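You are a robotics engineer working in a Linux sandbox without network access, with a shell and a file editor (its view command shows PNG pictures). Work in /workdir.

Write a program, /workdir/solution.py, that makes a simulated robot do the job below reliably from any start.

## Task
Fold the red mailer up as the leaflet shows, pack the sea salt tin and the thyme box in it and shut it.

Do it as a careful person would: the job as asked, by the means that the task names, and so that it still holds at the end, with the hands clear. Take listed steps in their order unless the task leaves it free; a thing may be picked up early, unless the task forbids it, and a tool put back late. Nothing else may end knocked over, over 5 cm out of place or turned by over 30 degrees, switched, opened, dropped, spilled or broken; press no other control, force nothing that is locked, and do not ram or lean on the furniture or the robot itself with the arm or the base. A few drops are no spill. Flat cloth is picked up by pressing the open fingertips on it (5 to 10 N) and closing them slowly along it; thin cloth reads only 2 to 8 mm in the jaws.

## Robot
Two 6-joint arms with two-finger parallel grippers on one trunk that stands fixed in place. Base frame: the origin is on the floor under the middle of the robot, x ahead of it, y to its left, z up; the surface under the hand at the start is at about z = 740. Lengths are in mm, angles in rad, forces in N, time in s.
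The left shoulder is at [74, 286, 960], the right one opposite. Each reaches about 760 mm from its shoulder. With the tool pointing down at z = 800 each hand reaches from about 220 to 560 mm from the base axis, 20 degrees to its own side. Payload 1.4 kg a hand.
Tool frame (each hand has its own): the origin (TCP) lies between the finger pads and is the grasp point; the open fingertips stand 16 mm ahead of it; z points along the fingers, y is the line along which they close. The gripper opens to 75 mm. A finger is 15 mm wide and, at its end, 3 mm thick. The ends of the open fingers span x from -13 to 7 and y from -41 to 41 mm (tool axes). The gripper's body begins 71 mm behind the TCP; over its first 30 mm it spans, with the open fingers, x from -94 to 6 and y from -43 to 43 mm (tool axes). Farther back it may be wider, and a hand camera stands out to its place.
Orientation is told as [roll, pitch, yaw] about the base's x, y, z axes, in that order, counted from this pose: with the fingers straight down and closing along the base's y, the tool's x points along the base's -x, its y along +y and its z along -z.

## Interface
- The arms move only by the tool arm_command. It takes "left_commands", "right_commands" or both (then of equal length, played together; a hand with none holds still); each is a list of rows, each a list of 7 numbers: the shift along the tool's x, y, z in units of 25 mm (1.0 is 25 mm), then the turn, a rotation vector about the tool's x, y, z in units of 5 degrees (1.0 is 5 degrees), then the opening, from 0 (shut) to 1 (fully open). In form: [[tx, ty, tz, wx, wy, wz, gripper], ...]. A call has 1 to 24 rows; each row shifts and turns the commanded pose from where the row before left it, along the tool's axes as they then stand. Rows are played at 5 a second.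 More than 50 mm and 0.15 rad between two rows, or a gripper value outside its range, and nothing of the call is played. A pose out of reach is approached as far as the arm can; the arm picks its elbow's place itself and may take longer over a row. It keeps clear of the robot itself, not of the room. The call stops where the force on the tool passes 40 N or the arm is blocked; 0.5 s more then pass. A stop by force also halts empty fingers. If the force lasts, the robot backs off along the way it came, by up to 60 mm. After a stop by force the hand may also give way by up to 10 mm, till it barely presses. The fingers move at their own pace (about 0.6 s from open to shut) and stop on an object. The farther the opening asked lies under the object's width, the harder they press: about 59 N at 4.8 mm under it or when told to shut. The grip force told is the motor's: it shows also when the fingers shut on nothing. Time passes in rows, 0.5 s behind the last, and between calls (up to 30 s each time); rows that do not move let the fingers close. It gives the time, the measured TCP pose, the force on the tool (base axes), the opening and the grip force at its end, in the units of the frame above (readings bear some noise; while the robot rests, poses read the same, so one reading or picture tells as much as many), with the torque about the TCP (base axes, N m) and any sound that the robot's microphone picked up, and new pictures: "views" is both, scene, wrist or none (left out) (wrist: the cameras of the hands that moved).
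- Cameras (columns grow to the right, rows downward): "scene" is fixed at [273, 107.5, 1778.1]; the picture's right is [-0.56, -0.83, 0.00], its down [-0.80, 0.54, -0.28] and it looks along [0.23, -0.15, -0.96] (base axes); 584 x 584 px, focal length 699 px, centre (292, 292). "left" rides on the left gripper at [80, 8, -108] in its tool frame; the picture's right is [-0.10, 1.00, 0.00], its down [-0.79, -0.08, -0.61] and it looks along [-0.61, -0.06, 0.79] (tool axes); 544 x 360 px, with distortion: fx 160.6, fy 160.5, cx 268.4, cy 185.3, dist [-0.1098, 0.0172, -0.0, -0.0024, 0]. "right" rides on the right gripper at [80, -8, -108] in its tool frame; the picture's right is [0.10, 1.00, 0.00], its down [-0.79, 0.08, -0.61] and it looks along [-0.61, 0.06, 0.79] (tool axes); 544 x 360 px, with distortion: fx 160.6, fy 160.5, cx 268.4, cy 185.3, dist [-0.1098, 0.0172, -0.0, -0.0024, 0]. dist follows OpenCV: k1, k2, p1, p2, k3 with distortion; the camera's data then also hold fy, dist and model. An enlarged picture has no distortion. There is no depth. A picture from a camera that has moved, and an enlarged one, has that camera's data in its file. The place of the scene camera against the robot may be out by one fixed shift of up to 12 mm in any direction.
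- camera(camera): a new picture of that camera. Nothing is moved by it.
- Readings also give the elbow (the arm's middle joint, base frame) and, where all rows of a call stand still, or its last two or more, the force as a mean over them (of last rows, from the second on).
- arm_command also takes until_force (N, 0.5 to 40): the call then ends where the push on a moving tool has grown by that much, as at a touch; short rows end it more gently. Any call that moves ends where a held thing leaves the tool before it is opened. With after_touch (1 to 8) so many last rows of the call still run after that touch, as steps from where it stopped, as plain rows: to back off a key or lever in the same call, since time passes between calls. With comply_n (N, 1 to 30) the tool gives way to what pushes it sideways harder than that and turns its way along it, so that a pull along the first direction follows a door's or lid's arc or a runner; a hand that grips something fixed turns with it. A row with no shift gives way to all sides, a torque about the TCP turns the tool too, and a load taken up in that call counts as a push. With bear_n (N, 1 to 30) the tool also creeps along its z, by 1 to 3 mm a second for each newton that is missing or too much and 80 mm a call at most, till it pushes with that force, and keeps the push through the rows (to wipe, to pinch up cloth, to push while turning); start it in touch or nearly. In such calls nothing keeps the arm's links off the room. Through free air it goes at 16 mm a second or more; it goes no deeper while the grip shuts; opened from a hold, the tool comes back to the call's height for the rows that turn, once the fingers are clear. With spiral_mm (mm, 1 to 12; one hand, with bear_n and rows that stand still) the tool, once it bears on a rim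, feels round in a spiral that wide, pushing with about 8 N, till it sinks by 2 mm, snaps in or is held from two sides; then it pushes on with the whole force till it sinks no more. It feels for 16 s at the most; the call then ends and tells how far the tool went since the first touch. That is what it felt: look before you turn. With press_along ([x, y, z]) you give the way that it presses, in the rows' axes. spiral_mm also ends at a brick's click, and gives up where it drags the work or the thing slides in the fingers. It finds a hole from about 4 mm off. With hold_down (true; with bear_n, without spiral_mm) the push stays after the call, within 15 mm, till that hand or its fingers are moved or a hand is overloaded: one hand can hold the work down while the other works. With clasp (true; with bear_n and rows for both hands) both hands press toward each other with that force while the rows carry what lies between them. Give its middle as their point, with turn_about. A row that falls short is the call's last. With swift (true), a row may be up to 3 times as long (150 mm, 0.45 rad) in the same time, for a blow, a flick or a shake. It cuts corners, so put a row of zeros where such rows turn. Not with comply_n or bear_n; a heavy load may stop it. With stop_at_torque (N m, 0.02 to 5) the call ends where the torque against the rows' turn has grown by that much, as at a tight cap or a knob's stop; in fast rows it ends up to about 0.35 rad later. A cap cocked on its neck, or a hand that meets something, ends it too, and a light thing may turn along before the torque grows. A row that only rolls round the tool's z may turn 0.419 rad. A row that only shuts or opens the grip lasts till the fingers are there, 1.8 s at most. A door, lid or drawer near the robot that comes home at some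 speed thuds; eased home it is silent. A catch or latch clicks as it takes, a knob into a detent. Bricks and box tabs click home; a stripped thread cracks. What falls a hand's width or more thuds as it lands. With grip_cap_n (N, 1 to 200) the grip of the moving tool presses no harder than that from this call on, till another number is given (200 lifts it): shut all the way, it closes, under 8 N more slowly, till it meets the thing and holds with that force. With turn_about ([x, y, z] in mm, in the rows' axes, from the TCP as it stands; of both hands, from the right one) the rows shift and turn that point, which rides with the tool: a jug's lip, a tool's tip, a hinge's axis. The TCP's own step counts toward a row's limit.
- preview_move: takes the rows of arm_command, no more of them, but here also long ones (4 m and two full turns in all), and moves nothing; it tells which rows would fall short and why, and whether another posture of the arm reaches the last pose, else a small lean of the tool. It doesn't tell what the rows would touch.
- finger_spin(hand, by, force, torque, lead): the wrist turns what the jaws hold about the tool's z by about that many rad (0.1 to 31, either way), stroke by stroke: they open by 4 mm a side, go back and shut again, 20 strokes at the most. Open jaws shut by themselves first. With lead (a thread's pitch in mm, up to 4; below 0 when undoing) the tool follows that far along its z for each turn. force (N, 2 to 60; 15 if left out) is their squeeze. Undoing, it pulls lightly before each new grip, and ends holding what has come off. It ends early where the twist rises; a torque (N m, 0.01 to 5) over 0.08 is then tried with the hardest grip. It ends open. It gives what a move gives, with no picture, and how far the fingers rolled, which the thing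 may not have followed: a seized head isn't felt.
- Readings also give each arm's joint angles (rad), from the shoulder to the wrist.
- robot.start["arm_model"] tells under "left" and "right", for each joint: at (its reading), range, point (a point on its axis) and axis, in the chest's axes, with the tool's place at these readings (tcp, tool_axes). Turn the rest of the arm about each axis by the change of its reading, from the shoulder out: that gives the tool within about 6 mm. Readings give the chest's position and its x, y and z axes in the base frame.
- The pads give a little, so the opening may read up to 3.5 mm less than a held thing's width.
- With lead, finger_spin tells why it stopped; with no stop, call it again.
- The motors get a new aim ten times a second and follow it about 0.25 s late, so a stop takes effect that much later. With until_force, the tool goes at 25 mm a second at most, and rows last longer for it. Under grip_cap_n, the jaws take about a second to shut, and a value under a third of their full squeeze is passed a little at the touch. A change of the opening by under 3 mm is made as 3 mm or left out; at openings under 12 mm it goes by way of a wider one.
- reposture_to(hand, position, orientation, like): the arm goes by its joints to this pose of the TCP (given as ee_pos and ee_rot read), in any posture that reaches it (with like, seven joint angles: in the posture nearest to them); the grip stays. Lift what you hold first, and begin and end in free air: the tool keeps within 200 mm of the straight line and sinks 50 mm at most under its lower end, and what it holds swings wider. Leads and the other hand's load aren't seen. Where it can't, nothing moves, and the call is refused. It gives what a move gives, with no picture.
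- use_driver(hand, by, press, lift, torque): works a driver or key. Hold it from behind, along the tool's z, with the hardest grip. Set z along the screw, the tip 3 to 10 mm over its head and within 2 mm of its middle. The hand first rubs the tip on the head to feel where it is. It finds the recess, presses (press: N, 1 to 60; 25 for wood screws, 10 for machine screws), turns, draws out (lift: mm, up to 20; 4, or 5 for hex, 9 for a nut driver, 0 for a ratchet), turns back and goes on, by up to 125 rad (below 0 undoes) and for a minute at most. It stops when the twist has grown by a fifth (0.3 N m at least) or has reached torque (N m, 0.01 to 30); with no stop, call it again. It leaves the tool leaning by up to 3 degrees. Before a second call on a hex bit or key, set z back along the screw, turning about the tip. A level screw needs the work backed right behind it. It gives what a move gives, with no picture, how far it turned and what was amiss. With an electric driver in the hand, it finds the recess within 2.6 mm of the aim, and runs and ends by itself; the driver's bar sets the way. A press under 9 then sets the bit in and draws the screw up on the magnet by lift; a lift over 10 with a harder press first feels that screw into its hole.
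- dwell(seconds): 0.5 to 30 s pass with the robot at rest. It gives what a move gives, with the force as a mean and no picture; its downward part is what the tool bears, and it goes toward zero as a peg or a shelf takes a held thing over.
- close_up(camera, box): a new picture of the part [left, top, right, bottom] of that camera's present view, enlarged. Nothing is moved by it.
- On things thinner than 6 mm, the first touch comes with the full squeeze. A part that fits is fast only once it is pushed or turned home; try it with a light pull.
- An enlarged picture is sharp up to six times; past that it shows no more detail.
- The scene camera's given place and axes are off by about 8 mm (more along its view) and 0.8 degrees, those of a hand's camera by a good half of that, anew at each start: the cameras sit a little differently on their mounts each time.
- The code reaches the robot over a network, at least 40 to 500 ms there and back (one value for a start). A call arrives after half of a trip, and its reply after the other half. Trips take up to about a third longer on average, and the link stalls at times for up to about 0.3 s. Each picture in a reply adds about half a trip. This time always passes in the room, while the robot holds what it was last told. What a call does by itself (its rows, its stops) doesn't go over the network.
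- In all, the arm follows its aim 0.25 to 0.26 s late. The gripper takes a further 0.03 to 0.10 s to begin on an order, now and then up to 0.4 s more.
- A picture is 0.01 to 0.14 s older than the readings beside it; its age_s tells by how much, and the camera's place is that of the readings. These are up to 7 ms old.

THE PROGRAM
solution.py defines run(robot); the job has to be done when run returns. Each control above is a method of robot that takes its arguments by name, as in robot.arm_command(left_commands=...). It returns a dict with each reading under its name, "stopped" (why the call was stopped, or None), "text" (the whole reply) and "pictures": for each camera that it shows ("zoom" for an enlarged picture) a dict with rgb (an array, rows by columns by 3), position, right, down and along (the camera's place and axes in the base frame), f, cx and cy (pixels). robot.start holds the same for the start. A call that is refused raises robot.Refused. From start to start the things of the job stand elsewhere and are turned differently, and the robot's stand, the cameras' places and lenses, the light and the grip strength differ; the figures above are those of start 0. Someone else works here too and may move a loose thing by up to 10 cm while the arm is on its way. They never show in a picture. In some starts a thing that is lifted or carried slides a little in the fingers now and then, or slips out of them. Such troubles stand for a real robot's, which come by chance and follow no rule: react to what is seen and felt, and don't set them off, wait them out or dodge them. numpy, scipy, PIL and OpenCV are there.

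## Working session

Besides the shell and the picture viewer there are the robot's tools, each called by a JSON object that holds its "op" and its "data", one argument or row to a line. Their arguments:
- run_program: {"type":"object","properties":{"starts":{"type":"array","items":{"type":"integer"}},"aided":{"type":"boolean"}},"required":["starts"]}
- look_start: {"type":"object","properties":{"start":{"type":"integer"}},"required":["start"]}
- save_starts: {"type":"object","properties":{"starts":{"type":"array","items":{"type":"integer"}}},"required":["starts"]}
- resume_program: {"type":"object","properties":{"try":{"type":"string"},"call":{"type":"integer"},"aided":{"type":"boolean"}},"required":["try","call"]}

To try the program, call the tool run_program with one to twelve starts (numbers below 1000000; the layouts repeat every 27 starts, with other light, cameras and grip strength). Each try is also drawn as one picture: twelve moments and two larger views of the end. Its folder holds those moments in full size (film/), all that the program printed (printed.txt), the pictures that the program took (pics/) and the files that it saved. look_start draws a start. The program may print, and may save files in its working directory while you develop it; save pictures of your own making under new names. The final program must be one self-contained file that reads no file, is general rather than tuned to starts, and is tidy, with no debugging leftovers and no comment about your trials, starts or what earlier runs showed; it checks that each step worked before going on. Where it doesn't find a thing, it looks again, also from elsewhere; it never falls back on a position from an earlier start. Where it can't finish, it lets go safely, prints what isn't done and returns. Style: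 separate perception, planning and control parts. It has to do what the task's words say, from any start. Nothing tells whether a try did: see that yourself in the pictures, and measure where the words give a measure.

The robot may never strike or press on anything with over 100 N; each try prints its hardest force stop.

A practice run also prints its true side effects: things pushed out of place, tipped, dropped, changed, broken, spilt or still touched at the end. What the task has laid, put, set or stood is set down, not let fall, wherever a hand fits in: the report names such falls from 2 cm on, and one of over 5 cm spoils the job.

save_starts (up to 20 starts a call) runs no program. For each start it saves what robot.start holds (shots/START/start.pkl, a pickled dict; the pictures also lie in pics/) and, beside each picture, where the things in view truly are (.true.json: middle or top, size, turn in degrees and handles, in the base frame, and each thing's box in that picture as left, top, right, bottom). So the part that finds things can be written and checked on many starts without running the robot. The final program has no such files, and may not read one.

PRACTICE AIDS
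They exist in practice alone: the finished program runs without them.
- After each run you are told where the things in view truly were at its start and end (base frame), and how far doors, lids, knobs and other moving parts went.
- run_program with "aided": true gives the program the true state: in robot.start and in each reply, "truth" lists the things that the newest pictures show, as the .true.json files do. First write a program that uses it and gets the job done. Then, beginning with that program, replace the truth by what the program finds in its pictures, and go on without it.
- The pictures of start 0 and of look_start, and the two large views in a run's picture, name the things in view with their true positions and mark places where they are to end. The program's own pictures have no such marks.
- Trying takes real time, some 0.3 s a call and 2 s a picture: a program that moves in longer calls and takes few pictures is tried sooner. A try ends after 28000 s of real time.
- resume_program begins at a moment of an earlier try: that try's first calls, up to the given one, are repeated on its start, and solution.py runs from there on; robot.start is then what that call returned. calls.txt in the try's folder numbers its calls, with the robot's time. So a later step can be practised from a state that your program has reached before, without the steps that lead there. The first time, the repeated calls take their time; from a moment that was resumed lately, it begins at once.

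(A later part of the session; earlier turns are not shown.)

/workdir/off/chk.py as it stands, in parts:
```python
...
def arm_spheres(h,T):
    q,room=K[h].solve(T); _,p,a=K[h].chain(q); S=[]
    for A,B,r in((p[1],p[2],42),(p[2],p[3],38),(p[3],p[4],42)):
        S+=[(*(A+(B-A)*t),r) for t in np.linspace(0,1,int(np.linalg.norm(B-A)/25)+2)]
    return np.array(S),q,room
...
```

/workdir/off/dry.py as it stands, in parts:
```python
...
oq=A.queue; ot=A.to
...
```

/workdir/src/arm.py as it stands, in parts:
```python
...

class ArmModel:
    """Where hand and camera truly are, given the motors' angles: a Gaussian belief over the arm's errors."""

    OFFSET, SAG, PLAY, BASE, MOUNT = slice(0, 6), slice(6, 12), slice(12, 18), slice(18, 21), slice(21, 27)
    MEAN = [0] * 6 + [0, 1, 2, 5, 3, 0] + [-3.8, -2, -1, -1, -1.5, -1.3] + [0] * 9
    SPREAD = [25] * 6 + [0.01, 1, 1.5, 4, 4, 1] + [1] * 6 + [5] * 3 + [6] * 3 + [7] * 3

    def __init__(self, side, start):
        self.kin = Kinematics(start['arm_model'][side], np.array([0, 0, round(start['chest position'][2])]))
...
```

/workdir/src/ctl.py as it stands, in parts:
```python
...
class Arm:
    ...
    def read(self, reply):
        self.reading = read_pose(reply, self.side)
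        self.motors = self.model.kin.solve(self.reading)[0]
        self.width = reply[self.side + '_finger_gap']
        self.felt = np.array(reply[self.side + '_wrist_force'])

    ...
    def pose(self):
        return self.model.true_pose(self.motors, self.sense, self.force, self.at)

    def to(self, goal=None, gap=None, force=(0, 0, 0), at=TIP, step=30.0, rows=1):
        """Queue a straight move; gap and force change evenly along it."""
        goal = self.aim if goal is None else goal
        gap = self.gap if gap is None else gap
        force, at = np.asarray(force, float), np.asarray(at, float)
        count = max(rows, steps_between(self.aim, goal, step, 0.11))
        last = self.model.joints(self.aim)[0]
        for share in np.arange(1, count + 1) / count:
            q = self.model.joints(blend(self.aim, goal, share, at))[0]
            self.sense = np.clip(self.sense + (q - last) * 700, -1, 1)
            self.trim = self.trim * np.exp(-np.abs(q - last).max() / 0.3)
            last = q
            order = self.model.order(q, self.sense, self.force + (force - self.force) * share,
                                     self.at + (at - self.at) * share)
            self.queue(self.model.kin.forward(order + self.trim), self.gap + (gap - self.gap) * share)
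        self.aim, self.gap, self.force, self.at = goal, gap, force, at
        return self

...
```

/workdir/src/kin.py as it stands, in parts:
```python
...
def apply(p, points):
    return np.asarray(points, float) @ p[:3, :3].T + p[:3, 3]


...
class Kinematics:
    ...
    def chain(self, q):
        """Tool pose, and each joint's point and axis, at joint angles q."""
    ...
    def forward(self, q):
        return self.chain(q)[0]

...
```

```bash
cd /workdir && cat mk.sh exp/cal9.py exp/base2.py exp/ops1.py exp/e11.py; cat off/dry.py off/chk.py
```

```text
#!/bin/bash
cd /workdir; cat src/kin.py src/blank.py src/arm.py src/ctl.py exp/cal9.py exp/base2.py "$@" > solution.py; python3 -c "import ast;ast.parse(open('/workdir/solution.py').read())"
CAL={'left': [-7.29, -11.68, -3.73, -8.27, -11.68, -5.5, 0.0, 0.91, 2.52, 5.45, -1.09, -0.5, -3.81, -1.62, -0.71, -1.84, -1.99, -1.46, -0.1, 1.47, -2.19], 'right': [7.42, -18.07, 4.91, 21.51, 34.23, 8.08, 0.0, 1.06, 1.65, 6.23, 3.97, -0.49, -3.76, -2.73, -1.01, -0.6, -0.94, -1.2, 8.59, 2.9, -2.5]}

import pickle
np.set_printoptions(precision=2,suppress=True,linewidth=200)
def tool(tip,z,x,at=(0,0,16)):
    z=unit(z); x=unit(np.array(x,float)-z*(z@np.array(x,float))); R=np.stack([x,np.cross(z,x),z],1)
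    return pose(R,np.array(tip,float)-R@np.array(at,float))
class XRig(Rig):
    def __init__(s,robot):
        s0=pickle.load(open('/workdir/shots/9/start.pkl','rb'))
        robot.start.setdefault('arm_model',s0['arm_model']); s.scene=s0['pictures']['scene']
        resumed='left_ee_pos' not in robot.start or robot.start['clock']>0
        if resumed: robot.start.update(robot.dwell(seconds=.5))
        Rig.__init__(s,robot); s.truth={}; s.note(robot.start); s.n=0
        for a in s.arms.values(): a.model.errors[:21]=CAL[a.side]; a.restart()
        s.L,s.R=s.arms[-1],s.arms[1]; s.states={}
    def restore(s,tr,name):
        st=pickle.load(open(f'/workdir/runs/{tr}/state_{name}.pkl','rb'))
        for k,a in s.arms.items(): a.__dict__.update(st[k])
        s.truth=st['truth']
    def mark(s,name):
        s.play(); r=s.robot.dwell(seconds=.5)
        pickle.dump({k:{n:getattr(a,n) for n in('command','sense','trim','force','at','aim','gap')} for k,a in s.arms.items()}|{'truth':s.truth},open(f'state_{name}.pkl','wb')); print('MARK',name,r['clock'])
    def take(s,r):
        Rig.take(s,r)
        ex=[l for l in r['text'].split('\n') if not l.startswith(('left_','right_','chest','clock','left joints','right joints','stops so'))]
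        if ex: print('  >>',ex)
    def note(s,r):
        s.fresh=set()
        for t in r.get('truth',[]): n=t['name'].replace('red mailer ',''); s.truth[n]=t; s.fresh.add(n)
    def look(s,cam='scene'):
        r=s.robot.camera(camera=cam); s.note(r); return r
    def zoom(s,c,half=200):
        p=s.scene; d=np.array(c)-p['position']; z=d@p['along']
        x=p['cx']+p['f']*(d@p['right'])/z; y=p['cy']+p['f']*(d@p['down'])/z; r=p['f']*half/z
        r=s.robot.close_up(camera='scene',box=[int(x-r),int(y-r),int(x+r),int(y+r)]); s.note(r); return r
    def M(s):
        t=s.truth['red mailer']; return pose(turn(Z,t['yaw']),[*t['centre'][:2],740])
    def angles(s):
        t=s.truth['red mailer']
        return '%s %s t%s '%([int(c) for c in t['centre']],t['yaw'],t['tilt'])+' '.join(''.join(w[0] for w in k.split())+('=' if k in s.fresh else '~')+'%.0f'%t['now'] for k,t in s.truth.items() if abs(t.get('now',0))>0.9)
    def rep(s,t,arm=None,cam=None):
        s.play()
        if cam: s.look(cam)
        else: s.zoom(s.M()[:3,3],230)
        e=''
        if arm: M=s.M(); e='miss %s rot %s gap %.0f F%s'%((M[:3,:3].T@arm.miss()).round(0),np.degrees(M[:3,:3].T@rotlog(arm.pose[:3,:3]@arm.aim[:3,:3].T)).round(),arm.width,(M[:3,:3].T@arm.felt).round())
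        print(t,e.replace('.',''),s.angles())
def hzoom(g,arm,P,half=40):
    s=1 if arm.side=='left' else -1
    C=arm.pose@pose(np.array([[-s*.0975,.9952,0],[-.787,-s*.077,-.612],[-.609,-s*.060,.791]]).T,[80,8*s,-108])
    c=apply(inverse(C),P); x,y=c[:2]/c[2]; r=x*x+y*y; k=1-.1098*r+.0172*r*r; x=268.4+160.6*x*k; y=185.3+160.5*y*k; h=max(20,160*half/c[2])
    r=g.robot.close_up(camera=arm.side,box=[int(max(0,x-1.5*h)),int(max(0,y-h)),int(min(544,x+1.5*h)),int(min(360,y+h))]); g.note(r); return r

def sincos(d): return np.sin(np.radians(d)),np.cos(np.radians(d))
def park(g,s): g.arms[s].to(tool([330,-s*330,900],-Z,-X),75)
SPOTS=np.array([(u,v,3) for u in range(-180,181,20) for v in (-30,0,30)]+[(u,v,3) for u in range(-60,61,20) for v in (-85,-65,70,95,130,160,190)],float)
def drag(g,M,goal,press=11,mu=.6):
    Ms=[mix(M,goal,t) for t in np.linspace(0,1,7)]; W=np.array([apply(m,SPOTS) for m in Ms])
    cost={s:(np.linalg.norm(W[...,:2]-[370,-s*150],axis=2)**4).mean(0) for s in(-1,1)}
    apart=(W[:,:,None,1]-W[:,None,:,1]).min(0)
    i,j=np.unravel_index((cost[-1][:,None]+cost[1]+1e7*np.maximum(0,190-apart)**2).argmin(),apart.shape)
    P={-1:W[:,i],1:W[:,j]}; G=lambda s,p:tool(p,[.15,.3*s,-1],[-1,-.4*s,0]); A=g.arms
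    for s in A: A[s].to(up(70,G(s,P[s][0])),0); A[s].to(up(8,G(s,P[s][0])),step=15)
    g.settle(g.L,g.R,within=2)
    for s in A: A[s].to(G(s,P[s][0]),step=4); A[s].to(force=-press*Z,rows=2)
    n=int(max(np.linalg.norm(P[s][1]-P[s][0]) for s in A)/12)+1
    for s in A:
        for k in range(1,7):
            F=press*(mu*unit(P[s][k]-P[s][k-1]+1e-6)-Z)
            if k==1: A[s].to(force=F,rows=2)
            A[s].to(G(s,P[s][k]),force=F,rows=n)
    g.rep('drag',g.L)
    for arm in A.values(): arm.aim=arm.pose; arm.to(force=-press*Z,rows=2); arm.to(rows=2); arm.to(up(12,arm.aim),step=6); arm.to(up(70,arm.aim))
    g.rep('dragged',g.R)
def flip(g,arm,M,hold,out,xdir,lean,length,top=45,press=25,cap=15,a0=-2.0):
    o=np.array([*out,0.]); xd=np.array([*xdir,0.]); ax=np.cross(o,Z); sn,cs=sincos(lean)
    z=-Z*cs-xd*sn
    sy=np.sign(np.cross(z,xd)@o); cx=6 if lean>0 else -4 if lean<0 else 1
    def P(a,gap,h=0):
        at=np.array([cx,-sy*(gap/2+1.5),16]); return M@about([*hold,3+h],turn(ax,a))@tool([*hold,3+h],z,xd,at),at
    G=min(75,length+12)
    mid=np.array([cx,0,16]); arm.to(P(a0,G,60)[0],G,at=mid); arm.to(P(a0,G,8)[0],at=mid,step=12); g.settle(arm)
    arm.to(P(a0,G)[0],at=mid,step=3); arm.to(force=-15*Z,at=mid,rows=3); g.play()
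    G2=length+3
    arm.gap=G2-14; arm.to(P(a0,G2+3)[0],force=-press*Z,at=P(0,G2+3)[1],rows=5); g.play(grip_cap_n=cap); g.rep('pinch',arm)
    T,at=P(top,G2+3); arm.to(T,force=-press*Z,at=at); g.rep('flip',arm)
    arm.to(at=at,rows=2); arm.to(P(top-3,G,8)[0],G,at=at,rows=3); arm.to(P(top-20,G,60)[0]); g.rep('rel',arm)
def on_panel(M,name,angles,tip,z,x): return M@panel_poses(angles)[name]@tool([*tip,1.5],[*z,0],[*x,0])
def mix(A,B,t): return blend(A,B,float(np.clip(t,0,1)),np.zeros(3))
def place(x,y,yaw): return pose(turn(Z,yaw),[x,y,740])
def lean(tip,az,el,roll=0,at=(0,0,16)):
    sa,ca=sincos(az); se,ce=sincos(el); d=np.array([ca*ce,sa*ce,se])
    return tool(tip,-d,turn(d,-roll)@[sa,-ca,0],at)
def up(h,T): return pose(None,h*Z)@T
def hold(g,arm,T,press=22,above=70):
    arm.to(up(above,T),0); arm.to(up(8,T),step=15); g.settle(arm,within=3); arm.to(T,step=4); arm.to(force=-press*Z,rows=4); g.play(grip_cap_n=200)
def unhold(g,arm,above=80):
    arm.to(rows=4); arm.to(up(12,arm.aim),step=6); arm.to(up(above-12,arm.aim))
def moment(L,th): return .03*L*(12+.45*(th-12))
def back_push(g,M):
    L,R=g.L,g.R
    R.to(M@lean((190,170,70),20,45),0); R.to(M@lean((170,195,28),22,19))
    hold(g,L,M@lean((20,-30,3),-118,32,180)); g.settle(R,within=3); g.rep('ready',R)
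    R.to(M@lean((110,170,27),25,19),step=12); g.rep('in',R)
    for th in range(38,149,10):
        s,c=sincos(th); T=M@lean((45,52.5+50*c+4*s,1.5+50*s-4*c),np.interp(th,[38,90,140],[32,50,55]),np.interp(th,[38,60,90,140],[20,25,38,62]))
        R.to(T,force=M[:3,:3]@[0,-s,c]*moment(170,th)/50*min(1,th/70),step=8)
        if th in (38,68,98,128,148): g.settle(R,within=5,tries=2); g.rep(th,R)
    for k in range(2): R.correct(); g.rep('more',R)
    for th in (125,100,70):
        s,c=sincos(th); R.to(M@lean((45,52.5+50*c+4*s,1.5+50*s-4*c),45,np.interp(th,[60,90,140],[25,38,62])),step=10)
    R.to(M@lean((170,120,80),25,35)); unhold(g,L); g.rep('rel',R)
def front_fold(g,arm,M,M2,M3):
    sn,cs=sincos(28)
    P=lambda M,th,h=0: up(h,on_panel(M,'front',{'front':th},(-32,-90),(sn,cs),(-1,0)))
    th0=g.truth['front wall']['now']; a=52
    T=P(M,a); T[:3,3]+=apply(P(M,th0),[0,0,4])-apply(T,[0,0,4])+2*Z
    arm.to(up(40,T)@pose(None,[0,0,-50]),28); arm.to(pose(None,M[:3,:3]@[0,-28,10])@T); g.settle(arm); arm.to(T,step=8); g.settle(arm); g.rep('fork',arm); g.look(arm.side)
    arm.gap=0; arm.to(P(M,a,1),rows=4); g.play(grip_cap_n=200); g.rep('grasp',arm)
    for th in range(60,151,10):
        arm.to(P(mix(M,M2,(th-50)/80),th,1),force=-Z*th/40)
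        if th in(90,120,140,150): g.rep(th,arm)
    for th in (125,105,85): arm.to(P(mix(M2,M3,(146-th)/60),th,1))
    g.rep('back',arm); arm.to(gap=30,rows=2); arm.to(arm.aim@pose(None,[0,0,-60])); g.rep('rel',arm)
def run(robot):
    g=XRig(robot); L,R=g.L,g.R
    drag(g,g.M(),place(365,10,-128)); park(g,-1); g.play()
    flip(g,R,g.M(),(40,-47),(0,-1),(1,0),15,60,top=45)
    flip(g,R,g.M(),(100,45),(0,1),(1,0),15,63,top=45)
    g.mark('flipped')
    back_push(g,g.M()); park(g,1)
    g.mark('back')
    front_fold(g,L,g.M(),place(350,0,-72),place(390,0,-90))
    g.mark('front')
"dry run of solution.py with an ideal robot: prints joint room problems"
import pickle,sys,numpy as np
ns={}; exec(open('/workdir/solution.py').read(),ns)
exec(open('/workdir/off/chk.py').read())
class Fake:
    class Refused(Exception): pass
    def __init__(s):
        s.start=pickle.load(open('/workdir/shots/9/start.pkl','rb')); s.start['truth']=[dict(name='red mailer',centre=[float(sys.argv[1]),float(sys.argv[2]),741],yaw=float(sys.argv[3]),tilt=0)]+[dict(name=n,now=20) for n in ('back wall','right back ear','front wall')]
    def dwell(s,**k): return dict(clock=0)
    def camera(s,**k): return {}
    close_up=camera
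A=ns['Arm']; worst={}
oq=A.queue; ot=A.to
def queue(s,c,gap):
    r=s.model.kin.solve(c)[1]; worst['room']=min(worst.get('room',9),r); oq(s,c,gap)
def to(s,goal=None,*a,**k):
    a0=s.aim; ot(s,goal,*a,**k)
    for sh in (.33,.66,1):
        T=ns['blend'](a0,s.aim,sh); c=check(s.side,T,s.gap,MM(),{})
        for n in('tab','plate'): worst[n]=min(worst.get(n,999),c[n])
    if G: worst['arms']=min(worst.get('arms',999),arms_dist(G[0].L.command,G[0].L.gap,G[0].R.command,G[0].R.gap),arms_dist(G[0].L.aim,G[0].L.gap,G[0].R.aim,G[0].R.gap))
    return s
A.queue=queue; A.to=to; A.pose=property(lambda s:s.aim if hasattr(s,'aim') else s.reading); G=[]
def play(s,**k):
    G[:]=[s]
    for a in s.arms.values(): a.rows=[]
def rep(s,t,*a,**k): G[:]=[s]; print(t,{k:round(float(v),2 if k=='room' else None) for k,v in worst.items()}); worst.clear()
ns['XRig'].play=play; ns['XRig'].rep=rep; ns['XRig'].mark=lambda s,n:0
ns['run'](Fake())
import sys,pickle,numpy as np,cv2
exec(open('/workdir/src/kin.py').read()); exec(open('/workdir/src/blank.py').read())
np.set_printoptions(precision=2,suppress=True,linewidth=200)
am=pickle.load(open('/workdir/shots/0/start.pkl','rb'))['arm_model']
K={h:Kinematics(am[h],np.array([0,0,960.])) for h in('left','right')}
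def box(lo,hi,d=12):
    g=[np.linspace(a,b,max(2,int((b-a)/d)+1)) for a,b in zip(lo,hi)]
    P=np.stack(np.meshgrid(*g,indexing='ij'),-1).reshape(-1,3)
    return P[(np.isclose(P,lo)|np.isclose(P,hi)).any(1)]
def finger():
    P=[]
    for z in np.arange(16,-55,-5.):
        xb=np.interp(-z,[-16,0,25,40,48],[-4,-16,-45,-65,-92]); t=np.interp(16-z,[0,35,60,70],[2.5,9,24,26])
        for x in np.linspace(xb,6,int((6-xb)/7)+2): P+=[(x,0,z),(x,t,z)]
    return np.array(P)
FING=finger()
BODY=np.vstack([box((-94,-43,-101),(6,43,-71)),[(-44+32*np.cos(a),32*np.sin(a),z) for a in np.arange(0,6.28,.5) for z in range(-100,-200,-14)]])
CAM=np.vstack([box((0,-12,-135),(60,12,-120)),box((60,-26,-138),(104,26,-96))])
def hand_parts(T,gap):
    f=FING+[0,gap/2,0]
    return dict(f1=apply(T,f),f2=apply(T,f*[1,-1,1]),body=apply(T,BODY),cam=apply(T,CAM))
def arm_spheres(h,T):
    q,room=K[h].solve(T); _,p,a=K[h].chain(q); S=[]
    for A,B,r in((p[1],p[2],42),(p[2],p[3],38),(p[3],p[4],42)):
        S+=[(*(A+(B-A)*t),r) for t in np.linspace(0,1,int(np.linalg.norm(B-A)/25)+2)]
    return np.array(S),q,room
def poly_dist(P,poly):
    a=poly; b=np.roll(poly,-1,0); d=b-a; w=P[:,None,:2]-a
    t=np.clip((w*d).sum(2)/(d*d).sum(1),0,1); e=np.linalg.norm(w-t[...,None]*d,axis=2).min(1)
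    c=((a[:,1]>P[:,None,1])!=(b[:,1]>P[:,None,1]))&(w[...,0]<d[:,0]*w[...,1]/np.where(d[:,1]==0,1e-9,d[:,1]))
    e[c.sum(1)%2==1]=0
    return np.hypot(e,P[:,2]-1.5)-1.5
def card_dist(P,M,ang,skip=()):
    ps=panel_poses(ang); best=(1e9,None)
    for n,pn in PANELS.items():
        if n in skip: continue
        d=poly_dist(apply(inverse(M@ps[n]),P),pn[3]).min()
        if d<best[0]: best=(d,n)
    return best
def tool(tip,z,x,at=(0,0,16)):
    z=unit(z); x=unit(np.array(x,float)-z*(z@np.array(x,float))); R=np.stack([x,np.cross(z,x),z],1)
    return pose(R,np.array(tip,float)-R@np.array(at,float))
def MM(x=360,y=0,yaw=-90): return pose(turn(Z,yaw),[x,y,740])
def check(h,T,gap,M,ang,skip=()):
    S,q,room=arm_spheres(h,T); H=hand_parts(T,gap); rest=np.vstack([H['body'],H['cam']]); F=np.vstack([H['f1'],H['f2']])
    tab=min(rest[:,2].min(),(S[:,2]-S[:,3]).min())-740
    A=np.vstack([np.c_[rest,np.zeros(len(rest))],S[12:]])
    plate=(np.linalg.norm(np.maximum(0,np.c_[A[:,0]-158,abs(A[:,2]-904)-11,abs(A[:,1])-400]),axis=1)-A[:,3]).min()
    return dict(room=room,q=q,tab=tab,ftab=F[:,2].min()-740,plate=plate,body=card_dist(rest,M,ang),fing=card_dist(F,M,ang,skip))
def fmt(c): return 'room %.2f tab %.0f ftab %.0f plate %.0f body %.0f %s fing %.0f %s q %s'%(c['room'],c['tab'],c['ftab'],c['plate'],*c['body'],*c['fing'],c['q'])
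def arms_dist(TL,gl,TR,gr):
    A=[]
    for h,T,g in(('left',TL,gl),('right',TR,gr)):
        P=np.vstack(list(hand_parts(T,g).values())); A.append(np.vstack([np.c_[P,np.zeros(len(P))],arm_spheres(h,T)[0]]))
    from scipy.spatial.distance import cdist
    return (cdist(A[0][:,:3],A[1][:,:3])-A[0][:,3:]-A[1][:,3]).min()
def draw(M,ang,hands,eye=(-500,-250,450),size=420,span=520):
    from scipy.spatial import ConvexHull
    c=M[:3,3]+[0,0,80]; al=-unit(eye); rt=unit(np.cross(al,Z)); dn=np.cross(al,rt); R=np.stack([rt,dn,al],1)
    im=np.full((size,size,3),235,np.uint8); zb=np.full((size,size),1e9); yy,xx=np.mgrid[:size,:size]
    def face(P,col,edge=False):
        Q=(P-c)@R; Q[:,:2]=Q[:,:2]*size/span+size/2
        n=np.cross(Q-Q.mean(0),np.roll(Q,-1,0)-Q.mean(0)).sum(0)
        if abs(n[2])<1e-6: return
        m=np.zeros((size,size),np.uint8); cv2.fillPoly(m,[Q[:,:2].round().astype(np.int32)],1)
        if edge: cv2.polylines(m,[Q[:,:2].round().astype(np.int32)],True,2)
        z=np.clip(Q[0,2]-(n[0]*(xx-Q[0,0])+n[1]*(yy-Q[0,1]))/n[2],Q[:,2].min(),Q[:,2].max()); k=(m>0)&(z<zb); zb[k]=z[k]
        im[k]=np.array(col)*(.5+.5*abs(unit(n)@unit([.3,.6,.7]))); im[k&(m==2)]=0
    ps=panel_poses(ang)
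    for n,pn in PANELS.items(): face(apply(M@ps[n],np.c_[pn[3],np.full(len(pn[3]),1.5)]),(70,70,240),True)
    for h,T,g in hands:
        H=hand_parts(T,g); parts=[H['f1'][:60],H['f1'][50:],H['f2'][:60],H['f2'][50:],H['body'][:-104],H['body'][-104:],H['cam']]
        for P in parts:
            for s in ConvexHull(P).simplices: face(P[s].copy(),(150,130,110))
        for s in arm_spheres(h,T)[0]: face(s[:3]+s[3]*np.array([rt*np.cos(a)+dn*np.sin(a) for a in np.arange(0,6.28,.5)]),(210,210,210),True)
    return im
def sheet(ims,f,cols=3):
    ims=list(ims)
    while len(ims)%cols: ims.append(ims[0]*0)
    cv2.imwrite(f,np.vstack([np.hstack(ims[i:i+cols]) for i in range(0,len(ims),cols)]))
def sincos(d): return np.sin(np.radians(d)),np.cos(np.radians(d))
def lean(tip,az,el,roll=0,at=(0,0,16)):
    "body toward azimuth az (from +u to +v), elevation el; roll 0: tool x horizontal, clockwise of az; 90: camera on top"
    sa,ca=sincos(az); se,ce=sincos(el); d=np.array([ca*ce,sa*ce,se])
    return tool(tip,-d,turn(d,-roll)@[sa,-ca,0],at)
```

View /workdir/start0/pics/000_scene.png

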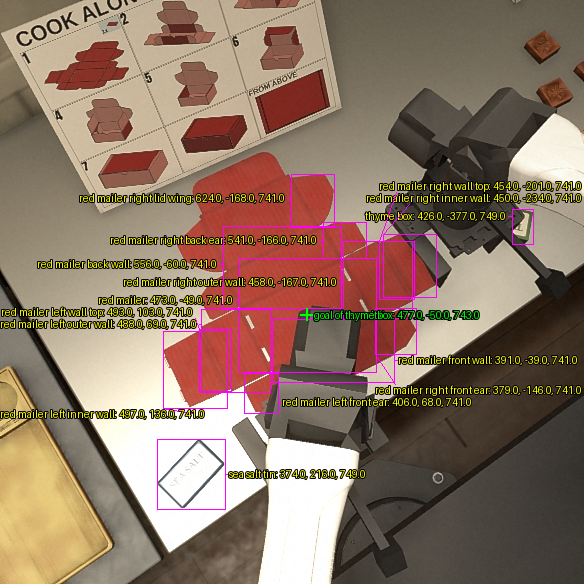

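```bash
cd /workdir && ls pics runs runs/023_start9 runs/023_start9/pics off exp; cat runs/023_start9/printed.txt; cat shots/9/pics/*scene*.true.json | head -c 5000
```

```text
exp:
base.py
base2.py
cal1.pkl
cal1.py
cal2.py
cal3.py
cal9.py
e1.py
e10.py
e11.py
e12.py
e2.py
e3.py
e4.py
e5.py
e6.py
e7.py
e8.py
e9.py
ops1.py

off:
chk.py
dry.py
fr.py
fr2.py
fr3.py
t1.py
t2.py
t3.py
t4.py
t5.py
t6.py

pics:
m.png

runs:
003_start2
005_start13
006_start9
007_start36
007_start63
007_start9
008_start9
009_start9
010_start9
011_start9
012_start9
013_start9
014_start9
015_start9
016_start9
017_start36
017_start4
017_start9
018_start9
019_start9
020_start9
021_start9
022_start9
023_start9

runs/023_start9:
calls.txt
film
film.png
pics
printed.txt
solution.py

runs/023_start9/pics:
000_left.json
000_left.png
000_right.json
000_right.png
000_scene.json
000_scene.png
  >> ["right hand out of reach, approached as far as the arm can: row 19 (row 19: the arm would meet the robot's body; short by 5.0 mm and 0.0 rad)"]
Traceback (most recent call last):
  File "solution.py", line 499, in run
    drag(g,g.M(),place(365,10,-128)); park(g,-1); g.play()
    ~~~~^^^^^^^^^^^^^^^^^^^^^^^^^^^^
  File "solution.py", line 444, in drag
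    g.rep('drag',g.L)
    ~~~~~^^^^^^^^^^^^
  File "solution.py", line 414, in rep
    s.play()
    ~~~~~~^^
  File "solution.py", line 357, in play
    raise Blocked(reply['stopped'] or 'a pose was out of reach')
<run_path>.Blocked: a pose was out of reach
{"time_s": 0.0, "things": [{"name": "red mailer", "centre": [419.0, -27.0, 741.0], "size": [176.0, 105.0, 3.0], "yaw": -90.0, "tilt": 0, "foot_top_z": [740.0, 743.0], "box": [259, 287, 366, 395]}, {"name": "sea salt tin", "centre": [388.0, 271.0, 749.0], "size": [84.0, 52.0, 18.0], "yaw": 149.0, "tilt": 0, "foot_top_z": [740.0, 758.0], "box": [180, 218, 225, 245]}, {"name": "red mailer inside", "top": [423.0, -27.0, 743.0], "size": [132.0, 78.0], "yaw": -90.0}, {"name": "thyme box", "centre": [570.0, -241.0, 749.0], "size": [90.0, 48.0, 18.0], "yaw": -82.0, "tilt": 0, "foot_top_z": [740.0, 758.0], "box": [426, 351, 486, 407]}, {"name": "grooved side", "centre": [339.0, -555.0, 764.0], "size": [198.0, 13.0, 48.0], "yaw": 90.0, "tilt": 0, "foot_top_z": [740.0, 788.0], "box": [443, 574, 461, 584]}, {"name": "red mailer left front ear", "centre": [337.0, 81.0, 741.0], "handles": [[341.0, 99.0, 741.0]], "moves": "turns", "axis": [1.0, 0.0, 0.0], "pivot": [335.0, 58.0, 741.0], "now": -0.0, "shut_open": [90.0, 0.0], "box": [226, 304, 259, 340]}, {"name": "grooved side", "centre": [410.0, -555.0, 764.0], "size": [198.0, 13.0, 48.0], "yaw": -90.0, "tilt": 0, "foot_top_z": [740.0, 788.0], "box": [475, 543, 494, 559]}, {"name": "red mailer left inner wall", "centre": [419.0, 159.0, 741.0], "handles": [[419.0, 182.0, 741.0]], "moves": "turns", "axis": [1.0, 0.0, 0.0], "pivot": [419.0, 129.0, 741.0], "now": 0.0, "shut_open": [90.0, 0.0], "box": [221, 241, 280, 292]}, {"name": "red mailer left wall top", "centre": [419.0, 126.0, 741.0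], "moves": "turns", "axis": [1.0, 0.0, 0.0], "pivot": [419.0, 123.0, 741.0], "now": 0.0, "shut_open": [90.0, 0.0], "box": [239, 262, 283, 294]}, {"name": "red mailer left outer wall", "centre": [419.0, 92.0, 741.0], "moves": "turns", "axis": [1.0, 0.0, 0.0], "pivot": [419.0, 62.0, 741.0], "now": -0.0, "shut_open": [90.0, 0.0], "box": [239, 263, 304, 320]}, {"name": "red mailer front wall", "centre": [336.0, -27.0, 741.0], "moves": "turns", "axis": [0.0, 1.0, 0.0], "pivot": [367.0, -27.0, 741.0], "now": 0.0, "shut_open": [90.0, 0.0], "box": [233, 321, 319, 416]}, {"name": "red mailer left back ear", "centre": [501.0, 81.0, 741.0], "handles": [[497.0, 99.0, 741.0]], "moves": "turns", "axis": [1.0, 0.0, 0.0], "pivot": [503.0, 58.0, 741.0], "now": 0.0, "shut_open": [90.0, 0.0], "box": [292, 257, 329, 287]}, {"name": "carved tile", "centre": [499.0, -540.0, 748.0], "size": [41.0, 41.0, 16.0], "yaw": -96.0, "tilt": 0, "foot_top_z": [740.0, 756.0], "box": [537, 533, 578, 573]}, {"name": "carved tile", "centre": [499.0, -620.0, 748.0], "size": [41.0, 41.0, 16.0], "yaw": -86.0, "tilt": 0, "foot_top_z": [740.0, 756.0]}, {"name": "red mailer back wall", "centre": [502.0, -27.0, 741.0], "moves": "turns", "axis": [0.0, -1.0, 0.0], "pivot": [472.0, -27.0, 741.0], "now": -0.0, "shut_open": [90.0, 0.0], "box": [305, 270, 390, 358]}, {"name": "red mailer right inner wall", "centre": [419.0, -213.0, 741.0], "handles": [[419.0, -235.0, 741.0]], "moves": "turns", "axis": [-1.0, 0.0, 0.0], "pivot": [419.0, -183.0, 741.0], "now": 0.0, "shut_open": [90.0, 0.0], "box": [347, 389, 412, 452]}]}
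```

```bash
cd /workdir && python3 - <<'E'
s=open('off/dry.py').read()
s=s.replace("""worst['room']=min(worst.get('room',9),r); oq(s,c,gap)""","""worst['room']=min(worst.get('room',9),r); worst['plate']=min(worst.get('plate',999),plate_dist(s.side,c,gap)); oq(s,c,gap)""")
open('off/dry.py','w').write(s)
s=open('off/chk.py').read()
s+='''def plate_dist(h,T,gap):
    S,q,room=arm_spheres(h,T); rest=apply(T,np.vstack([BODY,CAM]))
    A=np.vstack([np.c_[rest,np.zeros(len(rest))],S[12:]])
    return (np.linalg.norm(np.maximum(0,np.c_[A[:,0]-158,abs(A[:,2]-904)-11,abs(A[:,1])-400]),axis=1)-A[:,3]).min()
'''
open('off/chk.py','w').write(s)
E
./mk.sh exp/ops1.py exp/e11.py; time python3 off/dry.py 419 -27 -90
```

```text
drag {'room': 0.21, 'plate': 12, 'tab': 75, 'arms': 179}
dragged {'room': 0.72, 'plate': 21, 'tab': 75, 'arms': 180}
pinch {'room': 0.42, 'plate': 37, 'tab': 84, 'arms': 265}
flip {'room': 0.24, 'plate': 122, 'tab': 56, 'arms': 275}
rel {'room': -0.12, 'plate': 139, 'tab': 56, 'arms': 260}
pinch {'room': 0.4, 'plate': 180, 'tab': 84, 'arms': 326}
flip {'room': 0.64, 'plate': 78, 'tab': 57, 'arms': 333}
rel {'room': 0.69, 'plate': 92, 'tab': 57, 'arms': 325}
ready {'room': -0.55, 'plate': 14, 'tab': 13, 'arms': 136}
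in {'room': -0.5, 'plate': 145, 'tab': 15, 'arms': 178}
38 {'room': -0.45, 'plate': 142, 'tab': 16, 'arms': 123}
68 {'room': -0.53, 'plate': 142, 'tab': 22, 'arms': 110}
98 {'room': -0.47, 'plate': 142, 'tab': 54, 'arms': 92}
128 {'room': -0.36, 'plate': 137, 'tab': 80, 'arms': 69}
148 {'room': -0.19, 'plate': 135, 'tab': 88, 'arms': 53}
more {'room': 0.08, 'plate': 141, 'tab': 88, 'arms': 53}
more {'room': 0.08, 'plate': 141, 'tab': 88, 'arms': 53}
rel {'room': -0.46, 'plate': 18, 'tab': 13, 'arms': 70}
fork {'room': -0.29, 'plate': -5, 'tab': 35, 'arms': 185}
grasp {'room': 0.59, 'plate': 10, 'tab': 42, 'arms': 239}
90 {'room': 0.65, 'plate': 35, 'tab': 59, 'arms': 237}
120 {'room': 0.86, 'plate': 118, 'tab': 65, 'arms': 242}
140 {'room': 0.6, 'plate': 138, 'tab': 39, 'arms': 273}
150 {'room': 0.32, 'plate': 159, 'tab': 21, 'arms': 296}
back {'room': 0.44, 'plate': 118, 'tab': 35, 'arms': 257}
rel {'room': 0.9, 'plate': 118, 'tab': 87, 'arms': 260}
real	0m4.171s
user	0m4.104s
sys	0m0.189s
```

```bash
cd /workdir && sed -i 's/\[370,-s\*150\]/[395,-s*150]/; s/tool(p,\[.15,.3\*s,-1\],\[-1,-.4\*s,0\])/tool(p,[0,.3*s,-1],[-1,-.4*s,0])/' exp/ops1.py && ./mk.sh exp/ops1.py exp/e11.py; python3 off/dry.py 419 -27 -90 | head -2;  python3 off/dry.py 365 10 -128 | tail -n +3
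```

```text
drag {'room': 0.19, 'plate': 19, 'tab': 74, 'arms': 175}
dragged {'room': 0.62, 'plate': 29, 'tab': 74, 'arms': 177}
pinch {'room': 0.42, 'plate': 0, 'tab': 84, 'arms': 155}
flip {'room': 0.92, 'plate': 42, 'tab': 56, 'arms': 223}
rel {'room': 0.66, 'plate': 48, 'tab': 56, 'arms': 166}
pinch {'room': 0.94, 'plate': 60, 'tab': 84, 'arms': 298}
flip {'room': 0.77, 'plate': 31, 'tab': 57, 'arms': 233}
rel {'room': 0.78, 'plate': 40, 'tab': 57, 'arms': 232}
ready {'room': 0.24, 'plate': 19, 'tab': 13, 'arms': 265}
in {'room': 0.24, 'plate': 127, 'tab': 15, 'arms': 215}
38 {'room': 0.29, 'plate': 135, 'tab': 16, 'arms': 123}
68 {'room': 0.34, 'plate': 133, 'tab': 22, 'arms': 110}
98 {'room': 0.45, 'plate': 109, 'tab': 54, 'arms': 92}
128 {'room': 0.69, 'plate': 90, 'tab': 80, 'arms': 69}
148 {'room': 0.92, 'plate': 79, 'tab': 88, 'arms': 53}
more {'room': 0.99, 'plate': 79, 'tab': 88, 'arms': 53}
more {'room': 0.99, 'plate': 79, 'tab': 88, 'arms': 53}
rel {'room': 0.4, 'plate': 14, 'tab': 13, 'arms': 70}
fork {'room': 0.17, 'plate': 20, 'tab': 35, 'arms': 308}
grasp {'room': 0.33, 'plate': 38, 'tab': 42, 'arms': 349}
90 {'room': 0.41, 'plate': 50, 'tab': 59, 'arms': 272}
120 {'room': 0.84, 'plate': 112, 'tab': 65, 'arms': 263}
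140 {'room': 0.6, 'plate': 139, 'tab': 39, 'arms': 273}
150 {'room': 0.32, 'plate': 159, 'tab': 21, 'arms': 296}
back {'room': 0.44, 'plate': 118, 'tab': 35, 'arms': 255}
rel {'room': 0.9, 'plate': 118, 'tab': 87, 'arms': 257}
```

```bash
cd /workdir && python3 - <<'E'
s=open('src/arm.py').read()
s=s.replace('''class ArmModel:''','''PLATE_EDGE, PLATE_LEVEL, PLATE_HALF = 158.0, 904.0, 11.0    # the plate that the arms stand on
HAND_HULL = np.array([(x, y, z) for x in (-94, -44, 6) for y in (-43, 43) for z in (-71, -101)]
                     + [(104, y, z) for y in (-26, 26) for z in (-96, -138)], float)


class ArmModel:''').replace('''weight

PLATE''','''weight
PLATE''').replace('''weight


PLATE''','''weight
PLATE''')
s+='''
    def off_the_plate(self, q):
        """The tool pose at q, moved ahead as far as wrist and hand need to clear the robot's plate."""
        tool, points, _ = self.kin.chain(q)
        centres = np.vstack([np.linspace(points[3], points[4], 4), apply(tool, HAND_HULL)])
        radii = np.array([62.0] * 4 + [20.0] * len(HAND_HULL))
        height = np.maximum(0, np.abs(centres[:, 2] - PLATE_LEVEL) - PLATE_HALF)
        reach = np.sqrt(np.maximum(0, radii ** 2 - height ** 2)) - 3 * np.maximum(0, height - radii)
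        return pose(None, X * max(0, (PLATE_EDGE + reach - centres[:, 0]).max())) @ tool
'''
open('src/arm.py','w').write(s)
s=open('src/ctl.py').read()
s=s.replace("self.model.kin.forward(order + self.trim)","self.model.off_the_plate(order + self.trim)")
open('src/ctl.py','w').write(s)
E
./mk.sh exp/ops1.py exp/e11.py; python3 off/dry.py 365 10 -128 | sed -n 3,6p
```

```text
pinch {'room': 0.42, 'plate': 9, 'tab': 84, 'arms': 151}
flip {'room': 0.92, 'plate': 42, 'tab': 56, 'arms': 223}
rel {'room': 0.66, 'plate': 48, 'tab': 56, 'arms': 166}
pinch {'room': 0.94, 'plate': 60, 'tab': 84, 'arms': 298}
```

{"op": "run_program", "data": {
  "starts": [9],
  "aided": true
}}

```text
start 9: the program crashed; ended at 92 s after 63 calls; force stops 1, the hardest at 48 N; side effects: none; picture: runs/024_start9/film.png
truly, at the start (base frame, mm): red mailer middle [419.0, -27.0, 741.0], turned -90.0 degrees; sea salt tin middle [388.0, 271.0, 749.0], turned 149.0 degrees; red mailer inside top [423.0, -27.0, 743.0], turned -90.0 degrees; thyme box middle [570.0, -241.0, 749.0], turned -82.0 degrees; grooved side middle [339.0, -555.0, 764.0], turned 90.0 degrees; red mailer left front ear middle [337.0, 81.0, 741.0], turned to -0.0 degrees (shut 90.0, open 0.0); grooved side middle [410.0, -555.0, 764.0], turned -90.0 degrees; red mailer left inner wall middle [419.0, 159.0, 741.0], turned to 0.0 degrees (shut 90.0, open 0.0); red mailer left wall top middle [419.0, 126.0, 741.0], turned to 0.0 degrees (shut 90.0, open 0.0); red mailer left outer wall middle [419.0, 92.0, 741.0], turned to -0.0 degrees (shut 90.0, open 0.0); red mailer front wall middle [336.0, -27.0, 741.0], turned to 0.0 degrees (shut 90.0, open 0.0); red mailer left back ear middle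 [501.0, 81.0, 741.0], turned to 0.0 degrees (shut 90.0, open 0.0); carved tile middle [499.0, -540.0, 748.0], turned -96.0 degrees; carved tile middle [499.0, -620.0, 748.0], turned -86.0 degrees; red mailer back wall middle [502.0, -27.0, 741.0], turned to -0.0 degrees (shut 90.0, open 0.0); red mailer right inner wall middle [419.0, -213.0, 741.0], turned to 0.0 degrees (shut 90.0, open 0.0)
truly, at the end (base frame, mm): red mailer middle [372.0, 16.0, 741.0], turned -124.0 degrees; sea salt tin middle [388.0, 271.0, 749.0], turned 149.0 degrees; red mailer inside top [375.0, 14.0, 743.0], turned -124.0 degrees; thyme box middle [570.0, -245.0, 749.0], turned -79.0 degrees; red mailer front wall middle [304.0, 61.0, 749.0], turned to 15.2 degrees (shut 90.0, open 0.0); red mailer left front ear middle [365.0, 150.0, 749.0], turned to 0.0 degrees (shut 90.0, open 0.0); red mailer left outer wall middle [438.0, 115.0, 742.0], turned to 0.0 degrees (shut 90.0, open 0.0); red mailer right front ear middle [245.0, -29.0, 749.0], turned to 0.0 degrees (shut 90.0, open 0.0); red mailer left wall top middle [457.0, 143.0, 742.0], turned to -0.0 degrees (shut 90.0, open 0.0); red mailer left inner wall middle [476.0, 170.0, 742.0], turned to 0.0 degrees (shut 90.0, open 0.0); red mailer back wall middle [419.0, -16.0, 772.0], turned to 81.6 degrees (shut 90.0, open 0.0); red mailer left back ear middle [481.0, 72.0, 770.0], turned to -6.5 degrees (shut 90.0, open 0.0); red mailer right outer wall middle [306.0, -83.0, 741.0], turned to -0.0 degrees (shut 90.0, open 0.0); red mailer lid middle [432.0, -25.0, 852.0], turned to -3.9 degrees (shut 90.0, open 0.0); red mailer right lid wing middle [375.0, -105.0, 852.0], turned to 7.3 degrees (shut 90.0, open 0.0); red mailer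 left lid wing middle [488.0, 58.0, 852.0], turned to -1.0 degrees (shut 90.0, open 0.0)
truly, parts that move: red mailer left front ear turns from 90 (shut) to 0 (open) degrees: -0 at the start, -0 to -0 on the way, 0 at the end; red mailer left inner wall turns from 90 (shut) to 0 (open) degrees: 0 at the start, 0 to 0 on the way, 0 at the end; red mailer left wall top turns from 90 (shut) to 0 (open) degrees: 0 at the start, 0 to 0 on the way, -0 at the end; red mailer left outer wall turns from 90 (shut) to 0 (open) degrees: -0 at the start, -0 to 0.2 on the way, 0 at the end; red mailer front wall turns from 90 (shut) to 0 (open) degrees: 0 at the start, 0 to 46.8 on the way, 15.2 at the end; red mailer left back ear turns from 90 (shut) to 0 (open) degrees: 0 at the start, -6.5 to 0 on the way, -6.5 at the end; red mailer back wall turns from 90 (shut) to 0 (open) degrees: -0 at the start, -0 to 143.7 on the way, 81.6 at the end; red mailer right inner wall turns from 90 (shut) to 0 (open) degrees: 0 at the start, 0 to 0 on the way, 0 at the end
 t0 fw=20
flip miss [-2 -1 -5] rot [-2  1 -0] gap 54 F[-2  4 22] [373, 3, 742] -125.0 t0 fw=20 bw=41 rbe=10
rel miss [-4  7  5] rot [ 2  2 -1] gap 75 F[ 0 -0 -4] [371, 4, 742] -126.0 t0 fw=20 bw=14
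MARK flipped 44.1
ready miss [-0 -0 -1] rot [-0 -0  0] gap 0 F[-2 -8  4] [371, 4, 741] -126.0 t0 fw=18 bw=14
in miss [ 1 -1 -1] rot [-0 -0  0] gap 0 F[ 1  8 -7] [371, 4, 741] -126.0 t0 fw=18 bw=17 rlw=3
38 miss [-18 -23  -1] rot [2 0 4] gap 0 F[1 5 4] [377, 14, 741] -121.0 t0 fw=14 bw=73 rlw=7
68 miss [-1 -4 -0] rot [ 1 -1  1] gap 0 F[-2  1 -6] [377, 14, 742] -122.0 t0 fw=14 bw=79 rlw=7
98 miss [ 3 -4  1] rot [-1 -1  0] gap 0 F[-5  6 -2] [377, 14, 741] -122.0 t0 fw=14 bw=106 rlw=7
128 miss [ 2 -1 -3] rot [ 0 -1 -0] gap 0 F[-6  9 -4] [377, 14, 741] -122.0 t0 fw=14 bw=134 rbe=-2 rlw=7
148 miss [1 4 4] rot [ 0 -0 -1] gap 0 F[ 2  9 14] [377, 14, 741] -122.0 t0 fw=14 bw=142 rbe=-16 rlw=7 l=-14
more miss [1 4 3] rot [ 0  0 -0] gap 0 F[ 4 11 16] [377, 14, 741] -122.0 t0 fw=14 bw=143 rbe=-17 rlw=7 l=-15
more miss [1 3 3] rot [1 0 0] gap 0 F[ 7 10 16] [377, 14, 741] -122.0 t0 fw=14 bw=144 rbe=-19 rlw=7 l=-16
rel miss [ 1  3 -1] rot [-0  0 -0] gap 0 F[-1  7 -4] [372, 16, 741] -124.0 t0 fw=15 bw=82 rbe=-6 rlw=7 l=-4 llw=-1
MARK back 82.9
  >> ['stopped in row 1 (left hand): the force on the tool passed its limit at 48 N (the readings are from after the stop); the commanded pose is now the measured one']
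Traceback (most recent call last):
  File "solution.py", line 517, in run
    front_fold(g,L,g.M(),place(350,0,-72),place(390,0,-90))
    ~~~~~~~~~~^^^^^^^^^^^^^^^^^^^^^^^^^^^^^^^^^^^^^^^^^^^^^
  File "solution.py", line 502, in front_fold
    arm.to(up(40,T)@pose(None,[0,0,-50]),28); arm.to(pose(None,M[:3,:3]@[0,-28,10])@T); g.settle(arm); arm.to(T,step=8); g.settle(arm); g.rep('fork',arm); g.look(arm.side)
                                                                                        ~~~~~~~~^^^^^
  File "solution.py", line 383, in settle
    self.play()
    ~~~~~~~~~^^
  File "solution.py", line 369, in play
    raise Blocked(reply['stopped'] or 'a pose was out of reach')
<run_path>.Blocked: stopped in row 1 (left hand): the force on the tool passed its limit at 48 N (the readings are from after the stop); the commanded pose is now the measured one
```

View /workdir/runs/024_start9/film.png

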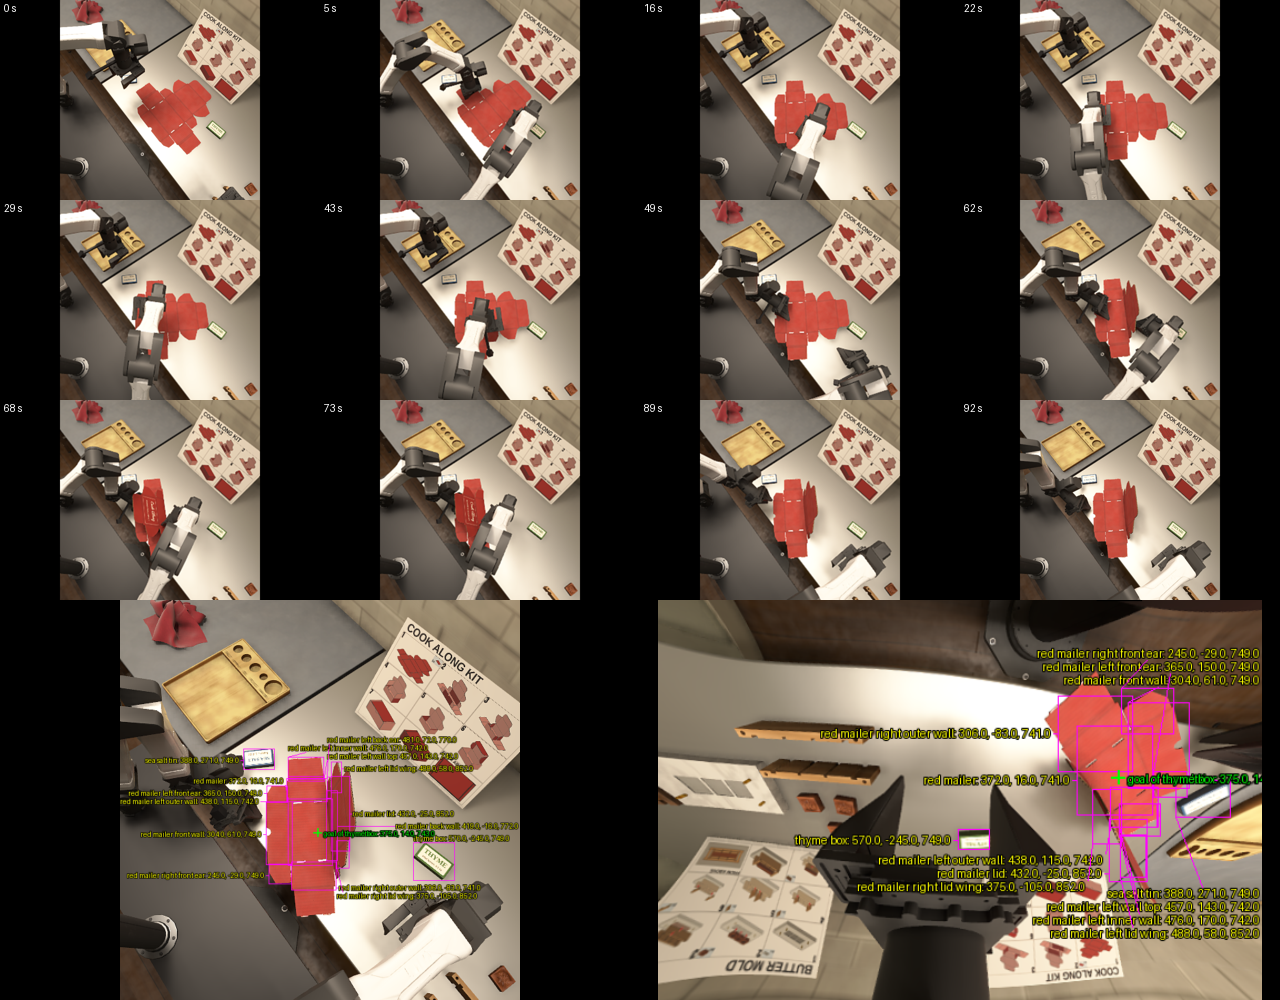

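```bash
cd /workdir && head -8 runs/024_start9/printed.txt; tail -8 runs/024_start9/calls.txt | cut -c1-300; ls runs/024_start9/pics/*.png runs/024_start9/film | tr '\n' ' '
```

```text
drag miss [-14   8  -2] rot [ 2  3 -0] gap 0 F[  6 -10   9] [371, 4, 742] -126.0 t0 
dragged miss [-3  3  2] rot [ 1  1 -0] gap 0 F[ 1  0 -3] [371, 4, 742] -126.0 t0 
pinch miss [-2 -5  1] rot [-1  1 -0] gap 64 F[ 0 -3 25] [369, 5, 742] -126.0 t0 
flip miss [-2 -3 -2] rot [1 0 0] gap 57 F[ 2 -6 23] [370, 5, 741] -126.0 t0 fw=47
rel miss [-2 -2  6] rot [-1  1  1] gap 72 F[-6  2 -1] [373, 3, 742] -125.0 t0 fw=20
pinch miss [-1  2 -1] rot [ 0 -0 -1] gap 55 F[ 1  3 23] [373, 3, 742] -125.0 t0 fw=20
flip miss [-2 -1 -5] rot [-2  1 -0] gap 54 F[-2  4 22] [373, 3, 742] -125.0 t0 fw=20 bw=41 rbe=10
rel miss [-4  7  5] rot [ 2  2 -1] gap 75 F[ 0 -0 -4] [371, 4, 742] -126.0 t0 fw=20 bw=14
56 75.4 s close_up
57 79.0 s arm_command
58 79.1 s close_up
59 81.7 s arm_command
60 82.9 s dwell
61 88.9 s arm_command
62 90.3 s arm_command
63 91.4 s arm_command
runs/024_start9/pics/000_left.png runs/024_start9/pics/000_right.png runs/024_start9/pics/000_scene.png runs/024_start9/pics/007_zoom.png runs/024_start9/pics/009_zoom.png runs/024_start9/pics/017_zoom.png runs/024_start9/pics/019_zoom.png runs/024_start9/pics/022_zoom.png runs/024_start9/pics/029_zoom.png runs/024_start9/pics/031_zoom.png runs/024_start9/pics/034_zoom.png runs/024_start9/pics/039_zoom.png runs/024_start9/pics/041_zoom.png runs/024_start9/pics/046_zoom.png runs/024_start9/pics/049_zoom.png runs/024_start9/pics/054_zoom.png runs/024_start9/pics/059_zoom.png runs/024_start9/pics/064_zoom.png runs/024_start9/pics/066_zoom.png runs/024_start9/pics/068_zoom.png runs/024_start9/pics/071_zoom.png  runs/024_start9/film: 00_0s.png 01_5s.png 02_16s.png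 03_22s.png 04_29s.png 05_43s.png 06_49s.png 07_62s.png 08_68s.png 09_73s.png 10_89s.png 11_92s.png 
```

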